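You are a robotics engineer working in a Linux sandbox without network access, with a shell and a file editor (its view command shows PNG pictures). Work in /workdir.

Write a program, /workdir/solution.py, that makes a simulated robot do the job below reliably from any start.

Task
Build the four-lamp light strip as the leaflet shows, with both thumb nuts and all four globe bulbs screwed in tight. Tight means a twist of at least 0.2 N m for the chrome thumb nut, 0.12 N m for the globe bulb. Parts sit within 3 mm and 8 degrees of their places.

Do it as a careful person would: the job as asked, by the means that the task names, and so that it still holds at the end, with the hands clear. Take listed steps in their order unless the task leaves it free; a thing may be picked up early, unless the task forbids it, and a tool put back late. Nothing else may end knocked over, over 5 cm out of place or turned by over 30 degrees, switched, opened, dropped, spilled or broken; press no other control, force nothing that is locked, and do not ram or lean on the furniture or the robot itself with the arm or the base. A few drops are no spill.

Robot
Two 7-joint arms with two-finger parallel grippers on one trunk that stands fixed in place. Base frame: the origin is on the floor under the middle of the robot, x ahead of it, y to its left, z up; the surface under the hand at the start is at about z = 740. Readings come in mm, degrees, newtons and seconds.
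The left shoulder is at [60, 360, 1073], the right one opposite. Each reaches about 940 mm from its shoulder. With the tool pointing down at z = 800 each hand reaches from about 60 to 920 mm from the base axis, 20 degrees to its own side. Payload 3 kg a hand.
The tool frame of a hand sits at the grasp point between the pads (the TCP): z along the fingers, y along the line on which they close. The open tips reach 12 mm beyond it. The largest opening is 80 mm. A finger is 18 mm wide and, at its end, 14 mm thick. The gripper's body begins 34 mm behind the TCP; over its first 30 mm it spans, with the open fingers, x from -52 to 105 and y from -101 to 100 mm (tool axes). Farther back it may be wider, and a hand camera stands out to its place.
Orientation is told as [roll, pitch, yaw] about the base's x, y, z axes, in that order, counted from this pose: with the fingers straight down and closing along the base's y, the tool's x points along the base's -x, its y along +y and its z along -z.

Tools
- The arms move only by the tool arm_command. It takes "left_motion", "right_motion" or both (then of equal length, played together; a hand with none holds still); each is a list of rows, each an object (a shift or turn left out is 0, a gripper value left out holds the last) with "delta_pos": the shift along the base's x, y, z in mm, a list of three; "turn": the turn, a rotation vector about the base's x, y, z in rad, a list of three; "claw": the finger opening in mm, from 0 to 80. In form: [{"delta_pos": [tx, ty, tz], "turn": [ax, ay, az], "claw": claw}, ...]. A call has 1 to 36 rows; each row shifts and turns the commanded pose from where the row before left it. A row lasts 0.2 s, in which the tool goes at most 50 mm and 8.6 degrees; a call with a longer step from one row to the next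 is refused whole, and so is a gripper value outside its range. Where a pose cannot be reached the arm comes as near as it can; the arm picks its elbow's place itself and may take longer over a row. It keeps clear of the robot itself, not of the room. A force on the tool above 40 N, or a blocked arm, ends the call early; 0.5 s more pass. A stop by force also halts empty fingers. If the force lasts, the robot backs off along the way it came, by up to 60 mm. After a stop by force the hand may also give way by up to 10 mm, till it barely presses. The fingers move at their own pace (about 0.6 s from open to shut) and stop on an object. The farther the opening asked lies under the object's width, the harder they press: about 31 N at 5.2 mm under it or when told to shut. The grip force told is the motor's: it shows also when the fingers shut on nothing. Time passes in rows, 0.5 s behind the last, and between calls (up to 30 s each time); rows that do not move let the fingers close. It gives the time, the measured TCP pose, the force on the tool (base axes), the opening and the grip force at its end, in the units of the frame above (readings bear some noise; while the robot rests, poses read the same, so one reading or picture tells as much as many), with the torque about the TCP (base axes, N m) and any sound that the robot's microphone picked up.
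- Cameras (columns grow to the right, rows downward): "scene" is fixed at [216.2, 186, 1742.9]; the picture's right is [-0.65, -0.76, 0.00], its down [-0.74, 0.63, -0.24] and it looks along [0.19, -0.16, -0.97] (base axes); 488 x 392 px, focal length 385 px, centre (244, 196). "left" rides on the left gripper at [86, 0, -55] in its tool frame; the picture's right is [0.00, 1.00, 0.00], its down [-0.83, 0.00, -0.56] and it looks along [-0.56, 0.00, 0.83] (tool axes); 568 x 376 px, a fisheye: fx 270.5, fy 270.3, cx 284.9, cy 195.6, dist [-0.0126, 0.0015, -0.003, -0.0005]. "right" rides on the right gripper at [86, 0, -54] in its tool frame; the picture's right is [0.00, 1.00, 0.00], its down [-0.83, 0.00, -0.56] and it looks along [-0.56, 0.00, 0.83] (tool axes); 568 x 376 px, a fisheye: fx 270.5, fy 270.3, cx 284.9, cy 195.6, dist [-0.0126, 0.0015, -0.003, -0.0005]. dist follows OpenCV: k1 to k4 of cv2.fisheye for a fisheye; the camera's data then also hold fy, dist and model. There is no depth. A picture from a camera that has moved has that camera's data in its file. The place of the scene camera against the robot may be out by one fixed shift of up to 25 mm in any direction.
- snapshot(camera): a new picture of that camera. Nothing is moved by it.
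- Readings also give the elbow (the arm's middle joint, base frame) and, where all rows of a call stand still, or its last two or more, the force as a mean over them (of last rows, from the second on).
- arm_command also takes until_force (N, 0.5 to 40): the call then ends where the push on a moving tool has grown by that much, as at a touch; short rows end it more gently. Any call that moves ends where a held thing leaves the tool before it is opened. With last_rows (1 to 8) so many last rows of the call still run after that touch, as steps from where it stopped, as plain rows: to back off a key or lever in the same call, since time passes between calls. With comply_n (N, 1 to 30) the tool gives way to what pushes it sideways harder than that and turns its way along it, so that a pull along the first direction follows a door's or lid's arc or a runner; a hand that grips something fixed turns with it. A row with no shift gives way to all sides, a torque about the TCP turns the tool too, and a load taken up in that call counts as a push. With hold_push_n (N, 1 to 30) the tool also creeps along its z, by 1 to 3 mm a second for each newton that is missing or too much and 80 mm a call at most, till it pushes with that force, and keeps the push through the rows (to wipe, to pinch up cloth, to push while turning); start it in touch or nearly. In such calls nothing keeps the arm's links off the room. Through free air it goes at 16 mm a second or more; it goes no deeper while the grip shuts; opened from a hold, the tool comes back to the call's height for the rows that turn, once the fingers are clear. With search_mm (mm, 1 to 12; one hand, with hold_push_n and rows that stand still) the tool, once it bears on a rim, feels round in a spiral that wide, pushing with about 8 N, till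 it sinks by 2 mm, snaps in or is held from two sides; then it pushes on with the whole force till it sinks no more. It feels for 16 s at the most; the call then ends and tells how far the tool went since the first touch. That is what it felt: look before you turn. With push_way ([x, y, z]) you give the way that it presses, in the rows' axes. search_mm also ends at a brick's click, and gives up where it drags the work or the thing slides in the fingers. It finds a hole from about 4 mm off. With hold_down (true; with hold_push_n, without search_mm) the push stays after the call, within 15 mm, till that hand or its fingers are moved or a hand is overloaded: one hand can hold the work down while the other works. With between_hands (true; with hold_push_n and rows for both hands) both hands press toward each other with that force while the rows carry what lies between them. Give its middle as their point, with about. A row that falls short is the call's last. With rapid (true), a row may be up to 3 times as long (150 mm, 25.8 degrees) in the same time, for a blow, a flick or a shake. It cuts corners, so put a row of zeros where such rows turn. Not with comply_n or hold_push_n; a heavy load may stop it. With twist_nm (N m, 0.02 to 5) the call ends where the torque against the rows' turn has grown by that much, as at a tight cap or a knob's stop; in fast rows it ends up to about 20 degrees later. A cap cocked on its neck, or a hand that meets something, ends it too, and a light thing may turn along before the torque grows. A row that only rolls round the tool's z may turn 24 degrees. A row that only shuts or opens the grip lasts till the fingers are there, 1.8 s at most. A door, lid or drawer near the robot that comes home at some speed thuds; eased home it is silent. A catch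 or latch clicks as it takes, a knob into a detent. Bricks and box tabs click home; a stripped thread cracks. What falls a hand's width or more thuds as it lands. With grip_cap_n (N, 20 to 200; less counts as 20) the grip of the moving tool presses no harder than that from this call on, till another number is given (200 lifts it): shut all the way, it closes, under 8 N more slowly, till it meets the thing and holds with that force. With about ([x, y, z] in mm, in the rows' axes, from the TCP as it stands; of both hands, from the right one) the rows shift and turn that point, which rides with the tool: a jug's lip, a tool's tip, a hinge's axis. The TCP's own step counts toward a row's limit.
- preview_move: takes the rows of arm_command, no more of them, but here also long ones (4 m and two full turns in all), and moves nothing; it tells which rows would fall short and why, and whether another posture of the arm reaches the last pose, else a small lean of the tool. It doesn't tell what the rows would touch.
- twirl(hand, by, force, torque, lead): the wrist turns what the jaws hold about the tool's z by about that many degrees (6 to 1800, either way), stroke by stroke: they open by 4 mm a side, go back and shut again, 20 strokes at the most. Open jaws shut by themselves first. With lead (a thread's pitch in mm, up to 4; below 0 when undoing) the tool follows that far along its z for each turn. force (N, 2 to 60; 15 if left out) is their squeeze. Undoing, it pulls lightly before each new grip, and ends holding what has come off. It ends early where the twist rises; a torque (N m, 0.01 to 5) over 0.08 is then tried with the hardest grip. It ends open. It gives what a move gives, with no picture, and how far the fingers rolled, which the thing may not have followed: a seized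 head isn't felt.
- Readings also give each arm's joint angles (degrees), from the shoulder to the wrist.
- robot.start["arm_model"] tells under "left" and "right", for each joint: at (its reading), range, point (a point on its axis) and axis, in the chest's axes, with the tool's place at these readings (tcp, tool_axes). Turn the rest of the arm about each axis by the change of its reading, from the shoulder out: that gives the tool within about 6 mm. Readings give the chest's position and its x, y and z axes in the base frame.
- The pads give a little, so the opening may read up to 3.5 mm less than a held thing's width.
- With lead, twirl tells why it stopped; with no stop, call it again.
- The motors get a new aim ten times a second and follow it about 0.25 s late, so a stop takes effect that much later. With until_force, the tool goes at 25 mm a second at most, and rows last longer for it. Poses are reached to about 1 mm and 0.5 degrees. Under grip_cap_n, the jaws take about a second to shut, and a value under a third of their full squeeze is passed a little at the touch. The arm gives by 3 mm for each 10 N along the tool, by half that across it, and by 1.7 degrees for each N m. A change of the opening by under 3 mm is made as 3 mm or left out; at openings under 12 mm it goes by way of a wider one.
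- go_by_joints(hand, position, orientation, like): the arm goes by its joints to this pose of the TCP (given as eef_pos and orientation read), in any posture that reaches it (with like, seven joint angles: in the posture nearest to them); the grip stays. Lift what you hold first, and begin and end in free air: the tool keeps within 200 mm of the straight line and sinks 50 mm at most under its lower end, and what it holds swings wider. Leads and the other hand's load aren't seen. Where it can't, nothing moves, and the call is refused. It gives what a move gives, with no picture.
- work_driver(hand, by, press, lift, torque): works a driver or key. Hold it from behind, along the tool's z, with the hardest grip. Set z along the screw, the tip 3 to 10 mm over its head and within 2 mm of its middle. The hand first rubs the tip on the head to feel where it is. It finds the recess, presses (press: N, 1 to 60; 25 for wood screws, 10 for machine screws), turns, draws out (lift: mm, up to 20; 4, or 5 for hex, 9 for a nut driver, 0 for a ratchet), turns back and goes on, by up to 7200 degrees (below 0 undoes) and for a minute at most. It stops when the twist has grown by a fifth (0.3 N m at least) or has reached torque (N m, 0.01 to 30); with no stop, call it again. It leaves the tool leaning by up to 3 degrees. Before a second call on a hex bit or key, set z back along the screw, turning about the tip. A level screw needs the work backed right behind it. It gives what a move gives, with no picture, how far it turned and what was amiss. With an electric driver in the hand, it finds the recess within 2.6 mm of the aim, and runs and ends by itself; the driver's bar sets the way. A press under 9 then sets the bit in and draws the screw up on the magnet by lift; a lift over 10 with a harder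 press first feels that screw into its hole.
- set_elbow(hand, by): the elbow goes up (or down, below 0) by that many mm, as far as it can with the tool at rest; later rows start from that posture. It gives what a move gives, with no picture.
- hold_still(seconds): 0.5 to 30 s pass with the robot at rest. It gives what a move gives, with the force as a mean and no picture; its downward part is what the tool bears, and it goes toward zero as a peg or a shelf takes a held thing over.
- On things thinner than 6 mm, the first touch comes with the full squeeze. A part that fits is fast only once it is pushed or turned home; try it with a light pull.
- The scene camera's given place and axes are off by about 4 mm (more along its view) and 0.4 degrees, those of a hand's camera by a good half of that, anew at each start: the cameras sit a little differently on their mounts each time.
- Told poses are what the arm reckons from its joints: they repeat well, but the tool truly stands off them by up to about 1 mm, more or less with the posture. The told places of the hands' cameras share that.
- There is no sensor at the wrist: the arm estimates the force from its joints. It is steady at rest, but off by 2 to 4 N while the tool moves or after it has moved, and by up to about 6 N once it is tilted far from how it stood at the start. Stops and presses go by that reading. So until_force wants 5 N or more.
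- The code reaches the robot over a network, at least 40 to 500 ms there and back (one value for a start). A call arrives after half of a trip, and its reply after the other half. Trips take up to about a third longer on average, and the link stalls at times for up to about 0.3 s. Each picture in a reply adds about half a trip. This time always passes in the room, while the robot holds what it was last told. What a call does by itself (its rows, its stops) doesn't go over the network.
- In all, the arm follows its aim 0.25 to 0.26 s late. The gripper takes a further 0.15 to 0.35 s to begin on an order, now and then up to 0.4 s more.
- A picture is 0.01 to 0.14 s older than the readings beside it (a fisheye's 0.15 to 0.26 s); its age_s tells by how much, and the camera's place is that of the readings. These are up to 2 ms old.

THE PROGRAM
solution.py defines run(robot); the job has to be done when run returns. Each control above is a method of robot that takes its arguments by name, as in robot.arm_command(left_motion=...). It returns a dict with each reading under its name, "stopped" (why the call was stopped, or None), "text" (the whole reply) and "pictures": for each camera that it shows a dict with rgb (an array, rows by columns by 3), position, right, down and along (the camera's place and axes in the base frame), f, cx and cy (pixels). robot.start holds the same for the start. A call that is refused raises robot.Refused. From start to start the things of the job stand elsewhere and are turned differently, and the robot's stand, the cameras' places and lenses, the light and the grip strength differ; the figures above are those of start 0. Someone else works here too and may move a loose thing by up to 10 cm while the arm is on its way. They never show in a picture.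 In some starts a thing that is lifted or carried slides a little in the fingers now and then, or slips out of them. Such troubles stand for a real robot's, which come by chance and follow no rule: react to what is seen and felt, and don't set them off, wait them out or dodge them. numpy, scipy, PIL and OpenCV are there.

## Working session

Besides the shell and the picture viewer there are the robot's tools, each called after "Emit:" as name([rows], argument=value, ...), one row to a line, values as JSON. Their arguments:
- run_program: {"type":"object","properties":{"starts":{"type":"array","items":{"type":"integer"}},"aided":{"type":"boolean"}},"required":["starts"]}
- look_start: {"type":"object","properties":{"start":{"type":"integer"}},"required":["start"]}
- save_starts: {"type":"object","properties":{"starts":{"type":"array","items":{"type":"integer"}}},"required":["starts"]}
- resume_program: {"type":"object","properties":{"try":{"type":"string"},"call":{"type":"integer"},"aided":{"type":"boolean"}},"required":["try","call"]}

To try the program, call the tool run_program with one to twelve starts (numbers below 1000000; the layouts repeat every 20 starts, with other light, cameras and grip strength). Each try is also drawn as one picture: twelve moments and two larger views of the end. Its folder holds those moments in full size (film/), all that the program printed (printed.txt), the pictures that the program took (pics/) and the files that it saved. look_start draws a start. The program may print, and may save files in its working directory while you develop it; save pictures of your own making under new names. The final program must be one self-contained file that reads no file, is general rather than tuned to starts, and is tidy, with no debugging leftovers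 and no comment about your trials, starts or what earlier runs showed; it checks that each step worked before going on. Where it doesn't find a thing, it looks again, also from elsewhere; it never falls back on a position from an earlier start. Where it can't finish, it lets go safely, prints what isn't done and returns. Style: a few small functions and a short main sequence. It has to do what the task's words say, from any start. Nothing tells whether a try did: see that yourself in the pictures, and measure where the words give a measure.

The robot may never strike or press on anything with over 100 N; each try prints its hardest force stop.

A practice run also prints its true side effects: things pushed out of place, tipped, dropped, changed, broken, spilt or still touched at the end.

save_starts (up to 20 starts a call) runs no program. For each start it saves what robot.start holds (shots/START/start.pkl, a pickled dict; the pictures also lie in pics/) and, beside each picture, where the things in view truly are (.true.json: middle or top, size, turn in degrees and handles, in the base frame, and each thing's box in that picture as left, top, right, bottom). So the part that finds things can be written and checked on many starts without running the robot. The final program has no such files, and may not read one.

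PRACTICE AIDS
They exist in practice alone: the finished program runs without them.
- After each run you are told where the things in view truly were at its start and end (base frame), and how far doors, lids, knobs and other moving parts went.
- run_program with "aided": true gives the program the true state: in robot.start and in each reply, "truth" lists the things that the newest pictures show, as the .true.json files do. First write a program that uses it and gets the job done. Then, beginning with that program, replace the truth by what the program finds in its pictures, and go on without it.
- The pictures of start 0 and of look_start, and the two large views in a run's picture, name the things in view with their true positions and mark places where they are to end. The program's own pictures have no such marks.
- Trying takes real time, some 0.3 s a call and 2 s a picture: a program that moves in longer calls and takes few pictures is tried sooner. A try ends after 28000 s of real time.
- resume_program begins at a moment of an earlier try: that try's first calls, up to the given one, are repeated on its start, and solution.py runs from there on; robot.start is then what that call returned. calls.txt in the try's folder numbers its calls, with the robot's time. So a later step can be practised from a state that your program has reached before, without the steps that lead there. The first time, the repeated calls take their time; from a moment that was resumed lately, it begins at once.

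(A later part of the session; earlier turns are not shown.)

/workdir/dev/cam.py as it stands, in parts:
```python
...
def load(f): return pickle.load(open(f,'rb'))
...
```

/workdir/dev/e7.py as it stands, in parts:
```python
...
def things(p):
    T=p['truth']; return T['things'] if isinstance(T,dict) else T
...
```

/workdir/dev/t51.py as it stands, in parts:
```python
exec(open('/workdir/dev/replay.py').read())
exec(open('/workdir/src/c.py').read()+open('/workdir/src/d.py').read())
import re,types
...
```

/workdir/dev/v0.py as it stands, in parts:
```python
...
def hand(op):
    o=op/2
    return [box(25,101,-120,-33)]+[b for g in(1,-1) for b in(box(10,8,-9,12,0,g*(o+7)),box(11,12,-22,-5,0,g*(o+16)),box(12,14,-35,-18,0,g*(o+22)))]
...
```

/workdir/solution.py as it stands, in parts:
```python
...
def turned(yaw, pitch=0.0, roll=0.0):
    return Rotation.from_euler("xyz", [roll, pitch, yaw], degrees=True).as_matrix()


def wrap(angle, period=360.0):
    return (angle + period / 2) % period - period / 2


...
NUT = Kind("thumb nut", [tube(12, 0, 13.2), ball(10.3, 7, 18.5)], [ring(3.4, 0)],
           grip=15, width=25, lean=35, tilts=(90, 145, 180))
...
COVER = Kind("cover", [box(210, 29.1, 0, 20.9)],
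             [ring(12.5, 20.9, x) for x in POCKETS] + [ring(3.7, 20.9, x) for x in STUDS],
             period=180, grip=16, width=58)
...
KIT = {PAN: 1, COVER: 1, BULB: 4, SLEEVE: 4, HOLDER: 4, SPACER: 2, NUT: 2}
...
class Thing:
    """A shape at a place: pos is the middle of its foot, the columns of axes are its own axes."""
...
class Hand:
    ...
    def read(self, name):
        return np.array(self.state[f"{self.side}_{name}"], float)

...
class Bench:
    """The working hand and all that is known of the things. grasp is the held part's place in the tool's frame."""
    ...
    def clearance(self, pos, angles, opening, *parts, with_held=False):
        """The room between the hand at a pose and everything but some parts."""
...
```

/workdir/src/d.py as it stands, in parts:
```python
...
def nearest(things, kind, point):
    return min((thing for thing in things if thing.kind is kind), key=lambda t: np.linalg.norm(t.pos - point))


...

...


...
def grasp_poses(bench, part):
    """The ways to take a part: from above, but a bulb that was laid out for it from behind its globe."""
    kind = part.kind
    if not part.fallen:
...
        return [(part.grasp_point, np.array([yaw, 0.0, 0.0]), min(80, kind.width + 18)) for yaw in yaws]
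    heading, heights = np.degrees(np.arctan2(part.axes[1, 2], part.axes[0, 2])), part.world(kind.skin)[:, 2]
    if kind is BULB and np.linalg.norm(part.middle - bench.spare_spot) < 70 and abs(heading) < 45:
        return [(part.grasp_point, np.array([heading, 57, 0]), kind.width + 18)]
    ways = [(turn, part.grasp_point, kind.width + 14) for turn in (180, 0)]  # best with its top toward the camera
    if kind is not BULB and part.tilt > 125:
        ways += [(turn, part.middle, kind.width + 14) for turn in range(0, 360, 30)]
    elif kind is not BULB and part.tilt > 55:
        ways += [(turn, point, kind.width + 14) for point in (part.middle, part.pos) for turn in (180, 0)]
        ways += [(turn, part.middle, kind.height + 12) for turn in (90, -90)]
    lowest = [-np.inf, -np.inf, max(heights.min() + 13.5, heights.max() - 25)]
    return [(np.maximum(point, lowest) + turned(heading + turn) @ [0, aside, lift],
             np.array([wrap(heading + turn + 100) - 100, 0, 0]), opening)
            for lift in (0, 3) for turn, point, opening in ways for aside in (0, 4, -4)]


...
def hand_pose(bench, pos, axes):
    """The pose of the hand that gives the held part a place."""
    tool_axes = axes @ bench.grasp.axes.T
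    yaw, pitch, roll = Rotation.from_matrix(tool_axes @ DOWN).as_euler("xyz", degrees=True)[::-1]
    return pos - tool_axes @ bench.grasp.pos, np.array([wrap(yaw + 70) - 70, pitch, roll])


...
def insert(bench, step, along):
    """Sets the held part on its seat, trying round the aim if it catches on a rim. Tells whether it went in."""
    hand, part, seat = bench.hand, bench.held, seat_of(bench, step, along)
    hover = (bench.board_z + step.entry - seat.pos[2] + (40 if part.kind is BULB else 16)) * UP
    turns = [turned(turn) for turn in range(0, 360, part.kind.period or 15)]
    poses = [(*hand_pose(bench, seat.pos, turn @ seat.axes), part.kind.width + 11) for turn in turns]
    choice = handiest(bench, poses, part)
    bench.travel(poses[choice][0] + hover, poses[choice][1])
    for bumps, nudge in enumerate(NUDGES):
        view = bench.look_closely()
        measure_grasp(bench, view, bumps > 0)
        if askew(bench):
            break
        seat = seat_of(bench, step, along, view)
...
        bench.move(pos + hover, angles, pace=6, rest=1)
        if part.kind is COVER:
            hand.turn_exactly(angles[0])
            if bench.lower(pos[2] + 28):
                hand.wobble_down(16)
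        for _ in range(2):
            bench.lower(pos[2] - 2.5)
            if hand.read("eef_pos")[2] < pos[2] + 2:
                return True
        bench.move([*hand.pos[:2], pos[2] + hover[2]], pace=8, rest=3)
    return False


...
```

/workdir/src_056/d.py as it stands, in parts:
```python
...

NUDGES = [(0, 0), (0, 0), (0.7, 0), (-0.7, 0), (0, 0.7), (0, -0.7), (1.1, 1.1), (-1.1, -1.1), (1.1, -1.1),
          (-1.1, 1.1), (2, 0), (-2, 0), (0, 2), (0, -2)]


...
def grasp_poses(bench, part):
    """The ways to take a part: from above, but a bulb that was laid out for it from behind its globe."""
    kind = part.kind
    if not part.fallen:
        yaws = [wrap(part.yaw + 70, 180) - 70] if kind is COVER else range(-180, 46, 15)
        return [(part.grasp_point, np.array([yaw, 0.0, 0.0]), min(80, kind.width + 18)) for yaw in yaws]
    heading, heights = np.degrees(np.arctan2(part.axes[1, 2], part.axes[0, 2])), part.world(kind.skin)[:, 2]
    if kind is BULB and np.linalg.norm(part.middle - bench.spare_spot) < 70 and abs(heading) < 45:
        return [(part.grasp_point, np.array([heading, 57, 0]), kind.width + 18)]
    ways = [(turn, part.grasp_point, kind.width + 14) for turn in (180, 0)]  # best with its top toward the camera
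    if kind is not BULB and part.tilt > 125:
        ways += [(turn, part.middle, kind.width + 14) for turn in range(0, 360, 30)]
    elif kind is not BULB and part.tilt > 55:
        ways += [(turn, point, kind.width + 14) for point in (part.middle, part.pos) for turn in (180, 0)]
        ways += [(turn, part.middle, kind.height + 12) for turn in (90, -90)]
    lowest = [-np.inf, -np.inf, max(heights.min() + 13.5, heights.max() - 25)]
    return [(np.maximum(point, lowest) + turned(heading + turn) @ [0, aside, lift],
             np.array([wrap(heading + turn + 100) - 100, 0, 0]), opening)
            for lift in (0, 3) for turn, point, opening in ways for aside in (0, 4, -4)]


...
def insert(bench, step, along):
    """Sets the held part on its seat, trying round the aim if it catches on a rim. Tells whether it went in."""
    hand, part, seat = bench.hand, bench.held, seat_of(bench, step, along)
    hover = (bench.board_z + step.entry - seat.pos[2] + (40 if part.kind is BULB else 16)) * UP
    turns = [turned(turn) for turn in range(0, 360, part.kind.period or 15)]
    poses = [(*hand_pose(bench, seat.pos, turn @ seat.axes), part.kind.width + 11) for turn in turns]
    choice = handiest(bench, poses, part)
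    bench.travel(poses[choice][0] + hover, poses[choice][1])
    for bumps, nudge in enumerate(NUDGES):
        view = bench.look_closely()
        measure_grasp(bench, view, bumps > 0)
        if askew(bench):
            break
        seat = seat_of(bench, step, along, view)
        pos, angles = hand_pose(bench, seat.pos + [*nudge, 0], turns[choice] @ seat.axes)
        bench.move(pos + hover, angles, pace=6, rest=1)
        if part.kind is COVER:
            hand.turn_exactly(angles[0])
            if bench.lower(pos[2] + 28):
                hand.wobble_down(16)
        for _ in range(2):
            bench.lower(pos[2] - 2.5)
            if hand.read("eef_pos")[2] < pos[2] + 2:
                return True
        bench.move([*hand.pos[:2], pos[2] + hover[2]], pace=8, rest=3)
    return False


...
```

```bash
cd /workdir; diff -r src src_056 && echo "src unchanged"; python3 - <<'E'
exec(open('dev/ed.py').read())
f='/workdir/src/d.py'
s=open(f).read()
def rep(old,new):
    global s
    assert s.count(old)==1,(s.count(old),old)
    s=s.replace(old,new)
rep('''NUDGES = [(0, 0), (0, 0), (0.7, 0), (-0.7, 0), (0, 0.7), (0, -0.7), (1.1, 1.1), (-1.1, -1.1), (1.1, -1.1),
          (-1.1, 1.1), (2, 0), (-2, 0), (0, 2), (0, -2)]
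''','''# Shifts of the aim along the pads and across them. Along comes first, for across the jaws centre a part.
NUDGES = [(0, 0), (0, 0), (-0.9, 0), (0.9, 0), (0, 0.7), (0, -0.7), (-1.8, 0), (1.8, 0), (-1.1, 1.1), (1.1, -1.1),
          (1.1, 1.1), (-1.1, -1.1), (0, 2), (0, -2)]
''')
rep('''        yaws = [wrap(part.yaw + 70, 180) - 70] if kind is COVER else range(-180, 46, 15)
''','''        square = wrap(bench.pan.yaw, 45) + np.arange(-180, 46, 22.5)  # a nut taken askew of its eight flats rolls
        yaws = {COVER: [wrap(part.yaw + 70, 180) - 70], NUT: square}.get(kind, range(-180, 46, 15))
''')
rep('''        pos, angles = hand_pose(bench, seat.pos + [*nudge, 0], turns[choice] @ seat.axes)
''','''        pos, angles = hand_pose(bench, seat.pos + turned(hand.angles[0]) @ [*nudge, 0], turns[choice] @ seat.axes)
''')
open(f,'w').write(s)
E
diff -r src_056 src; ./mk.sh final; awk 'length>120{print FILENAME": "FNR}' solution.py; cp solution.py final_059.py
python3 - <<'E'
# room for the hand at each nut yaw, from a logged state just before the first nut
import pickle,glob,numpy as np
exec(open('/workdir/solution.py').read())
kinds={k.name:k for k in KIT}
for fn in sorted(glob.glob('/workdir/runs/057_start121/v*.pkl')):
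    d=pickle.load(open(fn,'rb'))
    if abs(d['state']['left_eef_pos'][0]-396)<4 and d['state']['left_eef_pos'][2]>820 and d['things']:
        b=Bench.__new__(Bench); b.things=[Thing(kinds[n],p,a) for n,p,a in d['things']]; b.fixtures=[]; b.pan=b.things[0]; b.board_z=b.pan.pos[2]; b.held=None
        nut=nearest(b.things,NUT,np.array(d['state']['left_eef_pos']))
        print(fn[-8:],nut.pos.round(0),[(round(float(p[1][0]),1),round(float(b.clearance(*p,nut)),1)) for p in grasp_poses(b,nut)])
E
```

```text
src unchanged
diff -r src_056/d.py src/d.py
107,108c107,109
< NUDGES = [(0, 0), (0, 0), (0.7, 0), (-0.7, 0), (0, 0.7), (0, -0.7), (1.1, 1.1), (-1.1, -1.1), (1.1, -1.1),
<           (-1.1, 1.1), (2, 0), (-2, 0), (0, 2), (0, -2)]
---
> # Shifts of the aim along the pads and across them. Along comes first, for across the jaws centre a part.
> NUDGES = [(0, 0), (0, 0), (-0.9, 0), (0.9, 0), (0, 0.7), (0, -0.7), (-1.8, 0), (1.8, 0), (-1.1, 1.1), (1.1, -1.1),
>           (1.1, 1.1), (-1.1, -1.1), (0, 2), (0, -2)]
133c134,135
<         yaws = [wrap(part.yaw + 70, 180) - 70] if kind is COVER else range(-180, 46, 15)
---
>         square = wrap(bench.pan.yaw, 45) + np.arange(-180, 46, 22.5)  # a nut taken askew of its eight flats rolls
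>         yaws = {COVER: [wrap(part.yaw + 70, 180) - 70], NUT: square}.get(kind, range(-180, 46, 15))
273c275
<         pos, angles = hand_pose(bench, seat.pos + [*nudge, 0], turns[choice] @ seat.axes)
---
>         pos, angles = hand_pose(bench, seat.pos + turned(hand.angles[0]) @ [*nudge, 0], turns[choice] @ seat.axes)
1180 solution.py
v036.pkl [396.  15. 751.] [(-180.0, 5.7), (-157.5, 7.0), (-135.0, 11.9), (-112.5, -0.2), (-90.0, -0.2), (-67.5, 10.0), (-45.0, 11.7), (-22.5, 7.0), (-0.0, 5.7), (22.5, 7.0), (45.0, 12.1)]
v039.pkl [396.  85. 751.] [(-180.0, 5.7), (-157.5, 7.2), (-135.0, 12.3), (-112.5, 10.2), (-90.0, -0.2), (-67.5, -0.2), (-45.0, 12.2), (-22.5, 7.0), (-0.0, 5.7), (22.5, 7.2), (45.0, 12.3)]
```

Emit:
run_program(starts=[135,136,137,138,139,140,141,142,143,144,145,146])

```text
start 135: the program ran to its end; ended at 1415 s after 414 calls; force stops 0; side effects: none; picture: runs/059_start135/film.png
truly, at the start (base frame, mm): porcelain lampholder middle [333.0, 220.0, 775.0], turned -90.0 degrees; brass lamp sleeve middle [397.0, 222.0, 764.0], turned -90.0 degrees; porcelain lampholder middle [333.0, 155.0, 775.0], turned -90.0 degrees; brass lamp sleeve middle [397.0, 155.0, 764.0], turned -90.0 degrees; porcelain lampholder middle [333.0, -55.0, 775.0], turned -90.0 degrees; brass lamp sleeve middle [397.0, -55.0, 764.0], turned -90.0 degrees; porcelain lampholder middle [333.0, -120.0, 775.0], turned -90.0 degrees; brass lamp sleeve middle [397.0, -122.0, 764.0], turned -90.0 degrees; black spacer middle [333.0, 85.0, 762.0], turned -90.0 degrees; black spacer middle [333.0, 15.0, 762.0], turned -90.0 degrees; chrome lamp cover middle [573.0, 50.0, 762.0], turned -90.0 degrees; chrome thumb nut middle [397.0, 85.0, 761.0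], turned -90.0 degrees; chrome thumb nut middle [397.0, 15.0, 761.0], turned -90.0 degrees; globe bulb middle [335.0, 295.0, 789.0], turned -90.0 degrees; globe bulb middle [419.0, 295.0, 789.0], turned -90.0 degrees; globe bulb middle [335.0, -195.0, 789.0], turned -90.0 degrees
truly, at the end (base frame, mm): porcelain lampholder middle [485.0, 207.0, 779.0], turned 179.0 degrees; brass lamp sleeve middle [485.0, 207.0, 791.0], turned -56.0 degrees; porcelain lampholder middle [485.0, 103.0, 779.0], turned -91.0 degrees; brass lamp sleeve middle [485.0, 102.0, 791.0], turned -78.0 degrees; porcelain lampholder middle [484.0, -3.0, 779.0], turned -91.0 degrees; brass lamp sleeve middle [485.0, -3.0, 791.0], turned -75.0 degrees; porcelain lampholder middle [484.0, -108.0, 779.0], turned -1.0 degrees; brass lamp sleeve middle [484.0, -107.0, 791.0], turned -16.0 degrees; chrome lamp cover middle [485.0, 50.0, 768.0], turned -91.0 degrees; chrome thumb nut middle [485.0, 155.0, 788.0], turned -66.0 degrees; chrome thumb nut middle [484.0, -55.0, 788.0], turned -156.0 degrees; globe bulb middle [485.0, 207.0, 820.0], turned -92.0 degrees; globe bulb middle [485.0, 103.0, 820.0], turned -92.0 degrees; globe bulb middle [484.0, -108.0, 820.0], turned -92.0 degrees; globe bulb middle [484.0, -3.0, 820.0], turned -92.0 degrees; lamp parts board middle [455.0, 50.0, 755.0], turned -90.0 degrees

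start 136: the program ran to its end; ended at 1297 s after 429 calls; force stops 0; side effects: none; picture: runs/059_start136/film.png
truly, at the start (base frame, mm): porcelain lampholder middle [333.0, 220.0, 775.0], turned -90.0 degrees; brass lamp sleeve middle [397.0, 222.0, 764.0], turned -90.0 degrees; porcelain lampholder middle [333.0, 155.0, 775.0], turned -90.0 degrees; brass lamp sleeve middle [397.0, 155.0, 764.0], turned -90.0 degrees; porcelain lampholder middle [333.0, -55.0, 775.0], turned -90.0 degrees; brass lamp sleeve middle [397.0, -55.0, 764.0], turned -90.0 degrees; porcelain lampholder middle [333.0, -120.0, 775.0], turned -90.0 degrees; brass lamp sleeve middle [397.0, -122.0, 764.0], turned -90.0 degrees; black spacer middle [333.0, 85.0, 762.0], turned -90.0 degrees; black spacer middle [333.0, 15.0, 762.0], turned -90.0 degrees; chrome lamp cover middle [573.0, 50.0, 762.0], turned -90.0 degrees; chrome thumb nut middle [397.0, 85.0, 761.0], turned -90.0 degrees; chrome thumb nut middle [397.0, 15.0, 761.0], turned -90.0 degrees; globe bulb middle [335.0, 295.0, 789.0], turned -90.0 degrees; globe bulb middle [419.0, 295.0, 789.0], turned -90.0 degrees; globe bulb middle [335.0, -195.0, 789.0], turned -90.0 degrees
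truly, at the end (base frame, mm): porcelain lampholder middle [485.0, 208.0, 779.0], turned 178.0 degrees; brass lamp sleeve middle [486.0, 209.0, 791.0], turned -46.0 degrees; porcelain lampholder middle [485.0, 103.0, 779.0], turned -90.0 degrees; brass lamp sleeve middle [485.0, 103.0, 791.0], turned -75.0 degrees; porcelain lampholder middle [484.0, -2.0, 779.0], turned -92.0 degrees; brass lamp sleeve middle [484.0, -2.0, 791.0], turned -90.0 degrees; porcelain lampholder middle [484.0, -107.0, 779.0], turned -2.0 degrees; brass lamp sleeve middle [484.0, -107.0, 791.0], turned 72.0 degrees; chrome lamp cover middle [485.0, 50.0, 768.0], turned -90.0 degrees; chrome thumb nut middle [485.0, 156.0, 788.0], turned -64.0 degrees; chrome thumb nut middle [484.0, -54.0, 788.0], turned -154.0 degrees; globe bulb middle [485.0, 208.0, 820.0], turned -93.0 degrees; globe bulb middle [485.0, 103.0, 820.0], turned -90.0 degrees; globe bulb middle [484.0, -107.0, 820.0], turned -92.0 degrees; globe bulb middle [484.0, -2.0, 820.0], turned -92.0 degrees; lamp back pan middle [485.0, 51.0, 772.0], turned -90.0 degrees

start 137: the program ran to its end; ended at 1549 s after 480 calls; force stops 0; side effects: none; picture: runs/059_start137/film.png
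truly, at the start (base frame, mm): porcelain lampholder middle [333.0, 220.0, 775.0], turned -90.0 degrees; brass lamp sleeve middle [397.0, 222.0, 764.0], turned -90.0 degrees; porcelain lampholder middle [333.0, 155.0, 775.0], turned -90.0 degrees; brass lamp sleeve middle [397.0, 155.0, 764.0], turned -90.0 degrees; porcelain lampholder middle [333.0, -55.0, 775.0], turned -90.0 degrees; brass lamp sleeve middle [397.0, -55.0, 764.0], turned -90.0 degrees; porcelain lampholder middle [333.0, -120.0, 775.0], turned -90.0 degrees; brass lamp sleeve middle [397.0, -122.0, 764.0], turned -90.0 degrees; black spacer middle [333.0, 85.0, 762.0], turned -90.0 degrees; black spacer middle [333.0, 15.0, 762.0], turned -90.0 degrees; chrome lamp cover middle [573.0, 50.0, 762.0], turned -90.0 degrees; chrome thumb nut middle [397.0, 85.0, 761.0], turned -90.0 degrees; chrome thumb nut middle [397.0, 15.0, 761.0], turned -90.0 degrees; globe bulb middle [335.0, 295.0, 789.0], turned -90.0 degrees; globe bulb middle [419.0, 295.0, 789.0], turned -90.0 degrees; globe bulb middle [335.0, -195.0, 789.0], turned -90.0 degrees
truly, at the end (base frame, mm): porcelain lampholder middle [484.0, 208.0, 779.0], turned 179.0 degrees; brass lamp sleeve middle [484.0, 208.0, 791.0], turned -68.0 degrees; porcelain lampholder middle [484.0, 103.0, 779.0], turned -92.0 degrees; brass lamp sleeve middle [484.0, 103.0, 791.0], turned -91.0 degrees; porcelain lampholder middle [485.0, -2.0, 779.0], turned -90.0 degrees; brass lamp sleeve middle [485.0, -2.0, 791.0], turned -90.0 degrees; porcelain lampholder middle [485.0, -107.0, 779.0], turned -2.0 degrees; brass lamp sleeve middle [485.0, -107.0, 791.0], turned -1.0 degrees; chrome lamp cover middle [485.0, 50.0, 768.0], turned -90.0 degrees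; chrome thumb nut middle [484.0, 155.0, 788.0], turned 24.0 degrees; chrome thumb nut middle [484.0, -55.0, 788.0], turned -140.0 degrees; globe bulb middle [484.0, 208.0, 820.0], turned -91.0 degrees; globe bulb middle [484.0, 103.0, 820.0], turned -93.0 degrees; globe bulb middle [485.0, -107.0, 820.0], turned -91.0 degrees; globe bulb middle [485.0, -2.0, 820.0], turned -89.0 degrees; lamp back pan middle [484.0, 50.0, 772.0], turned -90.0 degrees

start 138: the program ran to its end; ended at 1304 s after 443 calls; force stops 0; side effects: none; picture: runs/059_start138/film.png
truly, at the start (base frame, mm): porcelain lampholder middle [333.0, 220.0, 775.0], turned -90.0 degrees; brass lamp sleeve middle [397.0, 222.0, 764.0], turned -90.0 degrees; porcelain lampholder middle [333.0, 155.0, 775.0], turned -90.0 degrees; brass lamp sleeve middle [397.0, 155.0, 764.0], turned -90.0 degrees; porcelain lampholder middle [333.0, -55.0, 775.0], turned -90.0 degrees; brass lamp sleeve middle [397.0, -55.0, 764.0], turned -90.0 degrees; porcelain lampholder middle [333.0, -120.0, 775.0], turned -90.0 degrees; brass lamp sleeve middle [397.0, -122.0, 764.0], turned -90.0 degrees; black spacer middle [333.0, 85.0, 762.0], turned -90.0 degrees; black spacer middle [333.0, 15.0, 762.0], turned -90.0 degrees; chrome lamp cover middle [573.0, 50.0, 762.0], turned -90.0 degrees; chrome thumb nut middle [397.0, 85.0, 761.0], turned -90.0 degrees; chrome thumb nut middle [397.0, 15.0, 761.0], turned -90.0 degrees; globe bulb middle [335.0, 295.0, 789.0], turned -90.0 degrees; globe bulb middle [419.0, 295.0, 789.0], turned -90.0 degrees; globe bulb middle [335.0, -195.0, 789.0], turned -90.0 degrees
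truly, at the end (base frame, mm): porcelain lampholder middle [485.0, 208.0, 779.0], turned 179.0 degrees; brass lamp sleeve middle [485.0, 207.0, 791.0], turned -61.0 degrees; porcelain lampholder middle [485.0, 103.0, 779.0], turned -92.0 degrees; brass lamp sleeve middle [484.0, 103.0, 791.0], turned -111.0 degrees; porcelain lampholder middle [484.0, -2.0, 779.0], turned -92.0 degrees; brass lamp sleeve middle [484.0, -2.0, 791.0], turned -93.0 degrees; porcelain lampholder middle [484.0, -108.0, 779.0], turned 0.0 degrees; brass lamp sleeve middle [485.0, -107.0, 791.0], turned 67.0 degrees; chrome lamp cover middle [485.0, 50.0, 768.0], turned -90.0 degrees; chrome thumb nut middle [485.0, 155.0, 788.0], turned -59.0 degrees; chrome thumb nut middle [484.0, -55.0, 788.0], turned -103.0 degrees; globe bulb middle [485.0, 208.0, 820.0], turned -89.0 degrees; globe bulb middle [485.0, 103.0, 820.0], turned -92.0 degrees; globe bulb middle [484.0, -108.0, 820.0], turned -90.0 degrees; globe bulb middle [484.0, -2.0, 820.0], turned -92.0 degrees; lamp parts board middle [455.0, 50.0, 755.0], turned -90.0 degrees

start 139: the program ran to its end; ended at 1332 s after 431 calls; force stops 0; side effects: none; picture: runs/059_start139/film.png
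truly, at the start (base frame, mm): porcelain lampholder middle [333.0, 220.0, 775.0], turned -90.0 degrees; brass lamp sleeve middle [397.0, 222.0, 764.0], turned -90.0 degrees; porcelain lampholder middle [333.0, 155.0, 775.0], turned -90.0 degrees; brass lamp sleeve middle [397.0, 155.0, 764.0], turned -90.0 degrees; porcelain lampholder middle [333.0, -55.0, 775.0], turned -90.0 degrees; brass lamp sleeve middle [397.0, -55.0, 764.0], turned -90.0 degrees; porcelain lampholder middle [333.0, -120.0, 775.0], turned -90.0 degrees; brass lamp sleeve middle [397.0, -122.0, 764.0], turned -90.0 degrees; black spacer middle [333.0, 85.0, 762.0], turned -90.0 degrees; black spacer middle [333.0, 15.0, 762.0], turned -90.0 degrees; chrome lamp cover middle [573.0, 50.0, 762.0], turned -90.0 degrees; chrome thumb nut middle [397.0, 85.0, 761.0], turned -90.0 degrees; chrome thumb nut middle [397.0, 15.0, 761.0], turned -90.0 degrees; globe bulb middle [335.0, 295.0, 789.0], turned -90.0 degrees; globe bulb middle [419.0, 295.0, 789.0], turned -90.0 degrees; globe bulb middle [335.0, -195.0, 789.0], turned -90.0 degrees
truly, at the end (base frame, mm): porcelain lampholder middle [485.0, 208.0, 779.0], turned 179.0 degrees; brass lamp sleeve middle [486.0, 208.0, 791.0], turned -69.0 degrees; porcelain lampholder middle [485.0, 103.0, 779.0], turned -91.0 degrees; brass lamp sleeve middle [485.0, 103.0, 791.0], turned -81.0 degrees; porcelain lampholder middle [484.0, -2.0, 779.0], turned -92.0 degrees; brass lamp sleeve middle [485.0, -2.0, 791.0], turned -87.0 degrees; porcelain lampholder middle [484.0, -107.0, 779.0], turned -1.0 degrees; brass lamp sleeve middle [484.0, -107.0, 791.0], turned 65.0 degrees; chrome lamp cover middle [485.0, 50.0, 768.0], turned -91.0 degrees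; chrome thumb nut middle [485.0, 155.0, 788.0], turned -153.0 degrees; chrome thumb nut middle [484.0, -54.0, 788.0], turned -154.0 degrees; globe bulb middle [485.0, 208.0, 820.0], turned -92.0 degrees; globe bulb middle [485.0, 103.0, 820.0], turned -90.0 degrees; globe bulb middle [484.0, -107.0, 820.0], turned -92.0 degrees; globe bulb middle [484.0, -2.0, 820.0], turned -91.0 degrees; lamp parts board middle [455.0, 50.0, 755.0], turned -90.0 degrees

start 140: the program ran to its end; ended at 1254 s after 411 calls; force stops 0; side effects: none; picture: runs/059_start140/film.png
truly, at the start (base frame, mm): porcelain lampholder middle [333.0, 220.0, 775.0], turned -90.0 degrees; brass lamp sleeve middle [397.0, 222.0, 764.0], turned -90.0 degrees; porcelain lampholder middle [333.0, 155.0, 775.0], turned -90.0 degrees; brass lamp sleeve middle [397.0, 155.0, 764.0], turned -90.0 degrees; porcelain lampholder middle [333.0, -55.0, 775.0], turned -90.0 degrees; brass lamp sleeve middle [397.0, -55.0, 764.0], turned -90.0 degrees; porcelain lampholder middle [333.0, -120.0, 775.0], turned -90.0 degrees; brass lamp sleeve middle [397.0, -122.0, 764.0], turned -90.0 degrees; black spacer middle [333.0, 85.0, 762.0], turned -90.0 degrees; black spacer middle [333.0, 15.0, 762.0], turned -90.0 degrees; chrome lamp cover middle [573.0, 50.0, 762.0], turned -90.0 degrees; chrome thumb nut middle [397.0, 85.0, 761.0], turned -90.0 degrees; chrome thumb nut middle [397.0, 15.0, 761.0], turned -90.0 degrees; globe bulb middle [335.0, 295.0, 789.0], turned -90.0 degrees; globe bulb middle [419.0, 295.0, 789.0], turned -90.0 degrees; globe bulb middle [335.0, -195.0, 789.0], turned -90.0 degrees
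truly, at the end (base frame, mm): porcelain lampholder middle [485.0, 208.0, 779.0], turned 178.0 degrees; brass lamp sleeve middle [485.0, 207.0, 791.0], turned -47.0 degrees; porcelain lampholder middle [485.0, 103.0, 779.0], turned -90.0 degrees; brass lamp sleeve middle [484.0, 102.0, 791.0], turned -90.0 degrees; porcelain lampholder middle [484.0, -2.0, 779.0], turned -91.0 degrees; brass lamp sleeve middle [485.0, -2.0, 791.0], turned -89.0 degrees; porcelain lampholder middle [484.0, -107.0, 779.0], turned -2.0 degrees; brass lamp sleeve middle [484.0, -106.0, 791.0], turned -1.0 degrees; chrome lamp cover middle [485.0, 51.0, 768.0], turned -90.0 degrees; chrome thumb nut middle [485.0, 155.0, 788.0], turned -65.0 degrees; chrome thumb nut middle [484.0, -55.0, 788.0], turned -153.0 degrees; globe bulb middle [485.0, 208.0, 820.0], turned -92.0 degrees; globe bulb middle [485.0, 103.0, 820.0], turned -90.0 degrees; globe bulb middle [484.0, -107.0, 820.0], turned -93.0 degrees; globe bulb middle [484.0, -2.0, 820.0], turned -91.0 degrees; lamp parts board middle [455.0, 50.0, 755.0], turned -90.0 degrees

start 141: the program ran to its end; ended at 1722 s after 630 calls; force stops 0; side effects: none; picture: runs/059_start141/film.png
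truly, at the start (base frame, mm): porcelain lampholder middle [333.0, 220.0, 775.0], turned -90.0 degrees; brass lamp sleeve middle [397.0, 222.0, 764.0], turned -90.0 degrees; porcelain lampholder middle [333.0, 155.0, 775.0], turned -90.0 degrees; brass lamp sleeve middle [397.0, 155.0, 764.0], turned -90.0 degrees; porcelain lampholder middle [333.0, -55.0, 775.0], turned -90.0 degrees; brass lamp sleeve middle [397.0, -55.0, 764.0], turned -90.0 degrees; porcelain lampholder middle [333.0, -120.0, 775.0], turned -90.0 degrees; brass lamp sleeve middle [397.0, -122.0, 764.0], turned -90.0 degrees; black spacer middle [333.0, 85.0, 762.0], turned -90.0 degrees; black spacer middle [333.0, 15.0, 762.0], turned -90.0 degrees; chrome lamp cover middle [573.0, 50.0, 762.0], turned -90.0 degrees; chrome thumb nut middle [397.0, 85.0, 761.0], turned -90.0 degrees; chrome thumb nut middle [397.0, 15.0, 761.0], turned -90.0 degrees; globe bulb middle [335.0, 295.0, 789.0], turned -90.0 degrees; globe bulb middle [419.0, 295.0, 789.0], turned -90.0 degrees; globe bulb middle [335.0, -195.0, 789.0], turned -90.0 degrees
truly, at the end (base frame, mm): porcelain lampholder middle [485.0, 208.0, 779.0], turned 179.0 degrees; brass lamp sleeve middle [486.0, 208.0, 791.0], turned -53.0 degrees; porcelain lampholder middle [485.0, 103.0, 779.0], turned -90.0 degrees; brass lamp sleeve middle [485.0, 103.0, 791.0], turned -143.0 degrees; porcelain lampholder middle [485.0, -2.0, 779.0], turned -92.0 degrees; brass lamp sleeve middle [485.0, -2.0, 791.0], turned -89.0 degrees; porcelain lampholder middle [485.0, -107.0, 779.0], turned -1.0 degrees; brass lamp sleeve middle [485.0, -108.0, 791.0], turned -2.0 degrees; chrome lamp cover middle [486.0, 50.0, 768.0], turned -90.0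 degrees; chrome thumb nut middle [485.0, 155.0, 788.0], turned -60.0 degrees; chrome thumb nut middle [485.0, -55.0, 788.0], turned -152.0 degrees; globe bulb middle [485.0, 208.0, 820.0], turned -91.0 degrees; globe bulb middle [485.0, -107.0, 820.0], turned -92.0 degrees; globe bulb middle [485.0, 103.0, 820.0], turned -90.0 degrees; globe bulb middle [485.0, -2.0, 820.0], turned -93.0 degrees; lamp parts board middle [455.0, 50.0, 755.0], turned -90.0 degrees

start 142: the program ran to its end; ended at 1329 s after 441 calls; force stops 0; side effects: none; picture: runs/059_start142/film.png
truly, at the start (base frame, mm): porcelain lampholder middle [333.0, 220.0, 775.0], turned -90.0 degrees; brass lamp sleeve middle [397.0, 222.0, 764.0], turned -90.0 degrees; porcelain lampholder middle [333.0, 155.0, 775.0], turned -90.0 degrees; brass lamp sleeve middle [397.0, 155.0, 764.0], turned -90.0 degrees; porcelain lampholder middle [333.0, -55.0, 775.0], turned -90.0 degrees; brass lamp sleeve middle [397.0, -55.0, 764.0], turned -90.0 degrees; porcelain lampholder middle [333.0, -120.0, 775.0], turned -90.0 degrees; brass lamp sleeve middle [397.0, -122.0, 764.0], turned -90.0 degrees; black spacer middle [333.0, 85.0, 762.0], turned -90.0 degrees; black spacer middle [333.0, 15.0, 762.0], turned -90.0 degrees; chrome lamp cover middle [573.0, 50.0, 762.0], turned -90.0 degrees; chrome thumb nut middle [397.0, 85.0, 761.0], turned -90.0 degrees; chrome thumb nut middle [397.0, 15.0, 761.0], turned -90.0 degrees; globe bulb middle [335.0, 295.0, 789.0], turned -90.0 degrees; globe bulb middle [419.0, 295.0, 789.0], turned -90.0 degrees; globe bulb middle [335.0, -195.0, 789.0], turned -90.0 degrees
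truly, at the end (base frame, mm): porcelain lampholder middle [486.0, 208.0, 779.0], turned 180.0 degrees; brass lamp sleeve middle [485.0, 207.0, 791.0], turned -69.0 degrees; porcelain lampholder middle [485.0, 103.0, 779.0], turned -91.0 degrees; brass lamp sleeve middle [485.0, 103.0, 791.0], turned -68.0 degrees; porcelain lampholder middle [484.0, -2.0, 779.0], turned -91.0 degrees; brass lamp sleeve middle [484.0, -3.0, 791.0], turned -81.0 degrees; porcelain lampholder middle [484.0, -107.0, 779.0], turned -1.0 degrees; brass lamp sleeve middle [484.0, -108.0, 791.0], turned -8.0 degrees; chrome lamp cover middle [485.0, 50.0, 768.0], turned -90.0 degrees; chrome thumb nut middle [485.0, 155.0, 788.0], turned -149.0 degrees; chrome thumb nut middle [484.0, -55.0, 788.0], turned -126.0 degrees; globe bulb middle [486.0, 208.0, 820.0], turned -90.0 degrees; globe bulb middle [485.0, 103.0, 820.0], turned -91.0 degrees; globe bulb middle [484.0, -107.0, 820.0], turned -91.0 degrees; globe bulb middle [484.0, -2.0, 820.0], turned -91.0 degrees; lamp parts board middle [455.0, 50.0, 755.0], turned -90.0 degrees

start 143: the program ran to its end; ended at 1328 s after 405 calls; force stops 0; side effects: none; picture: runs/059_start143/film.png
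truly, at the start (base frame, mm): porcelain lampholder middle [333.0, 220.0, 775.0], turned -90.0 degrees; brass lamp sleeve middle [397.0, 222.0, 764.0], turned -90.0 degrees; porcelain lampholder middle [333.0, 155.0, 775.0], turned -90.0 degrees; brass lamp sleeve middle [397.0, 155.0, 764.0], turned -90.0 degrees; porcelain lampholder middle [333.0, -55.0, 775.0], turned -90.0 degrees; brass lamp sleeve middle [397.0, -55.0, 764.0], turned -90.0 degrees; porcelain lampholder middle [333.0, -120.0, 775.0], turned -90.0 degrees; brass lamp sleeve middle [397.0, -122.0, 764.0], turned -90.0 degrees; black spacer middle [333.0, 85.0, 762.0], turned -90.0 degrees; black spacer middle [333.0, 15.0, 762.0], turned -90.0 degrees; chrome lamp cover middle [573.0, 50.0, 762.0], turned -90.0 degrees; chrome thumb nut middle [397.0, 85.0, 761.0], turned -90.0 degrees; chrome thumb nut middle [397.0, 15.0, 761.0], turned -90.0 degrees; globe bulb middle [335.0, 295.0, 789.0], turned -90.0 degrees; globe bulb middle [419.0, 295.0, 789.0], turned -90.0 degrees; globe bulb middle [335.0, -195.0, 789.0], turned -90.0 degrees
truly, at the end (base frame, mm): porcelain lampholder middle [485.0, 208.0, 779.0], turned 179.0 degrees; brass lamp sleeve middle [486.0, 208.0, 791.0], turned -57.0 degrees; porcelain lampholder middle [485.0, 103.0, 779.0], turned -91.0 degrees; brass lamp sleeve middle [485.0, 103.0, 791.0], turned -149.0 degrees; porcelain lampholder middle [485.0, -2.0, 779.0], turned -91.0 degrees; brass lamp sleeve middle [486.0, -3.0, 791.0], turned -88.0 degrees; porcelain lampholder middle [485.0, -107.0, 779.0], turned -2.0 degrees; brass lamp sleeve middle [485.0, -108.0, 791.0], turned -2.0 degrees; chrome lamp cover middle [486.0, 49.0, 768.0], turned -90.0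 degrees; chrome thumb nut middle [486.0, 155.0, 788.0], turned -150.0 degrees; chrome thumb nut middle [485.0, -55.0, 788.0], turned -150.0 degrees; globe bulb middle [485.0, 208.0, 820.0], turned -92.0 degrees; globe bulb middle [485.0, 103.0, 820.0], turned -92.0 degrees; globe bulb middle [485.0, -107.0, 820.0], turned -92.0 degrees; globe bulb middle [485.0, -2.0, 820.0], turned -91.0 degrees; lamp back pan middle [485.0, 50.0, 772.0], turned -90.0 degrees

start 144: the program ran to its end; ended at 1274 s after 409 calls; force stops 0; side effects: none; picture: runs/059_start144/film.png
truly, at the start (base frame, mm): porcelain lampholder middle [333.0, 220.0, 775.0], turned -90.0 degrees; brass lamp sleeve middle [397.0, 222.0, 764.0], turned -90.0 degrees; porcelain lampholder middle [333.0, 155.0, 775.0], turned -90.0 degrees; brass lamp sleeve middle [397.0, 155.0, 764.0], turned -90.0 degrees; porcelain lampholder middle [333.0, -55.0, 775.0], turned -90.0 degrees; brass lamp sleeve middle [397.0, -55.0, 764.0], turned -90.0 degrees; porcelain lampholder middle [333.0, -120.0, 775.0], turned -90.0 degrees; brass lamp sleeve middle [397.0, -122.0, 764.0], turned -90.0 degrees; black spacer middle [333.0, 85.0, 762.0], turned -90.0 degrees; black spacer middle [333.0, 15.0, 762.0], turned -90.0 degrees; chrome lamp cover middle [573.0, 50.0, 762.0], turned -90.0 degrees; chrome thumb nut middle [397.0, 85.0, 761.0], turned -90.0 degrees; chrome thumb nut middle [397.0, 15.0, 761.0], turned -90.0 degrees; globe bulb middle [335.0, 295.0, 789.0], turned -90.0 degrees; globe bulb middle [419.0, 295.0, 789.0], turned -90.0 degrees; globe bulb middle [335.0, -195.0, 789.0], turned -90.0 degrees
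truly, at the end (base frame, mm): porcelain lampholder middle [485.0, 207.0, 779.0], turned 180.0 degrees; brass lamp sleeve middle [485.0, 206.0, 791.0], turned -62.0 degrees; porcelain lampholder middle [485.0, 102.0, 779.0], turned -90.0 degrees; brass lamp sleeve middle [484.0, 102.0, 791.0], turned -75.0 degrees; porcelain lampholder middle [485.0, -2.0, 779.0], turned -91.0 degrees; brass lamp sleeve middle [484.0, -3.0, 791.0], turned -90.0 degrees; porcelain lampholder middle [484.0, -108.0, 779.0], turned -2.0 degrees; brass lamp sleeve middle [484.0, -108.0, 791.0], turned -8.0 degrees; chrome lamp cover middle [485.0, 49.0, 768.0], turned -91.0 degrees; chrome thumb nut middle [485.0, 155.0, 788.0], turned -63.0 degrees; chrome thumb nut middle [484.0, -55.0, 788.0], turned -153.0 degrees; globe bulb middle [485.0, 207.0, 820.0], turned -90.0 degrees; globe bulb middle [485.0, 102.0, 820.0], turned -90.0 degrees; globe bulb middle [484.0, -108.0, 820.0], turned -92.0 degrees; globe bulb middle [485.0, -2.0, 820.0], turned -91.0 degrees; lamp parts board middle [455.0, 50.0, 755.0], turned -90.0 degrees

start 145: the program ran to its end; ended at 1298 s after 411 calls; force stops 1, the hardest at 43 N; side effects: none; picture: runs/059_start145/film.png
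truly, at the start (base frame, mm): porcelain lampholder middle [333.0, 220.0, 775.0], turned -90.0 degrees; brass lamp sleeve middle [397.0, 222.0, 764.0], turned -90.0 degrees; porcelain lampholder middle [333.0, 155.0, 775.0], turned -90.0 degrees; brass lamp sleeve middle [397.0, 155.0, 764.0], turned -90.0 degrees; porcelain lampholder middle [333.0, -55.0, 775.0], turned -90.0 degrees; brass lamp sleeve middle [397.0, -55.0, 764.0], turned -90.0 degrees; porcelain lampholder middle [333.0, -120.0, 775.0], turned -90.0 degrees; brass lamp sleeve middle [397.0, -122.0, 764.0], turned -90.0 degrees; black spacer middle [333.0, 85.0, 762.0], turned -90.0 degrees; black spacer middle [333.0, 15.0, 762.0], turned -90.0 degrees; chrome lamp cover middle [573.0, 50.0, 762.0], turned -90.0 degrees; chrome thumb nut middle [397.0, 85.0, 761.0], turned -90.0 degrees; chrome thumb nut middle [397.0, 15.0, 761.0], turned -90.0 degrees; globe bulb middle [335.0, 295.0, 789.0], turned -90.0 degrees; globe bulb middle [419.0, 295.0, 789.0], turned -90.0 degrees; globe bulb middle [335.0, -195.0, 789.0], turned -90.0 degrees
truly, at the end (base frame, mm): porcelain lampholder middle [484.0, 207.0, 779.0], turned 180.0 degrees; brass lamp sleeve middle [484.0, 207.0, 791.0], turned -52.0 degrees; porcelain lampholder middle [484.0, 103.0, 779.0], turned -91.0 degrees; brass lamp sleeve middle [484.0, 102.0, 791.0], turned -83.0 degrees; porcelain lampholder middle [484.0, -3.0, 779.0], turned -91.0 degrees; brass lamp sleeve middle [484.0, -3.0, 791.0], turned -113.0 degrees; porcelain lampholder middle [484.0, -107.0, 779.0], turned 0.0 degrees; brass lamp sleeve middle [484.0, -108.0, 791.0], turned -9.0 degrees; chrome lamp cover middle [484.0, 49.0, 768.0], turned -90.0 degrees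; chrome thumb nut middle [484.0, 155.0, 788.0], turned -60.0 degrees; chrome thumb nut middle [484.0, -55.0, 788.0], turned -149.0 degrees; globe bulb middle [484.0, 207.0, 820.0], turned -90.0 degrees; globe bulb middle [484.0, 103.0, 820.0], turned -91.0 degrees; globe bulb middle [484.0, -107.0, 820.0], turned -91.0 degrees; globe bulb middle [484.0, -3.0, 820.0], turned -90.0 degrees; lamp parts board middle [455.0, 50.0, 755.0], turned -90.0 degrees

start 146: the program ran to its end; ended at 1239 s after 412 calls; force stops 1, the hardest at 58 N; side effects: none; picture: runs/059_start146/film.png
truly, at the start (base frame, mm): porcelain lampholder middle [333.0, 220.0, 775.0], turned -90.0 degrees; brass lamp sleeve middle [397.0, 222.0, 764.0], turned -90.0 degrees; porcelain lampholder middle [333.0, 155.0, 775.0], turned -90.0 degrees; brass lamp sleeve middle [397.0, 155.0, 764.0], turned -90.0 degrees; porcelain lampholder middle [333.0, -55.0, 775.0], turned -90.0 degrees; brass lamp sleeve middle [397.0, -55.0, 764.0], turned -90.0 degrees; porcelain lampholder middle [333.0, -120.0, 775.0], turned -90.0 degrees; brass lamp sleeve middle [397.0, -122.0, 764.0], turned -90.0 degrees; black spacer middle [333.0, 85.0, 762.0], turned -90.0 degrees; black spacer middle [333.0, 15.0, 762.0], turned -90.0 degrees; chrome lamp cover middle [573.0, 50.0, 762.0], turned -90.0 degrees; chrome thumb nut middle [397.0, 85.0, 761.0], turned -90.0 degrees; chrome thumb nut middle [397.0, 15.0, 761.0], turned -90.0 degrees; globe bulb middle [335.0, 295.0, 789.0], turned -90.0 degrees; globe bulb middle [419.0, 295.0, 789.0], turned -90.0 degrees; globe bulb middle [335.0, -195.0, 789.0], turned -90.0 degrees
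truly, at the end (base frame, mm): porcelain lampholder middle [485.0, 208.0, 779.0], turned 177.0 degrees; brass lamp sleeve middle [485.0, 207.0, 791.0], turned -47.0 degrees; porcelain lampholder middle [485.0, 103.0, 779.0], turned -91.0 degrees; brass lamp sleeve middle [485.0, 102.0, 791.0], turned -89.0 degrees; porcelain lampholder middle [484.0, -2.0, 779.0], turned -91.0 degrees; brass lamp sleeve middle [484.0, -2.0, 791.0], turned -90.0 degrees; porcelain lampholder middle [484.0, -107.0, 779.0], turned -1.0 degrees; brass lamp sleeve middle [484.0, -107.0, 791.0], turned 74.0 degrees; chrome lamp cover middle [485.0, 51.0, 768.0], turned -90.0 degrees; chrome thumb nut middle [485.0, 155.0, 788.0], turned -152.0 degrees; chrome thumb nut middle [484.0, -55.0, 788.0], turned -152.0 degrees; globe bulb middle [485.0, 208.0, 820.0], turned -93.0 degrees; globe bulb middle [485.0, 103.0, 820.0], turned -91.0 degrees; globe bulb middle [484.0, -107.0, 820.0], turned -91.0 degrees; globe bulb middle [484.0, -2.0, 820.0], turned -92.0 degrees; lamp parts board middle [455.0, 50.0, 755.0], turned -90.0 degrees
```

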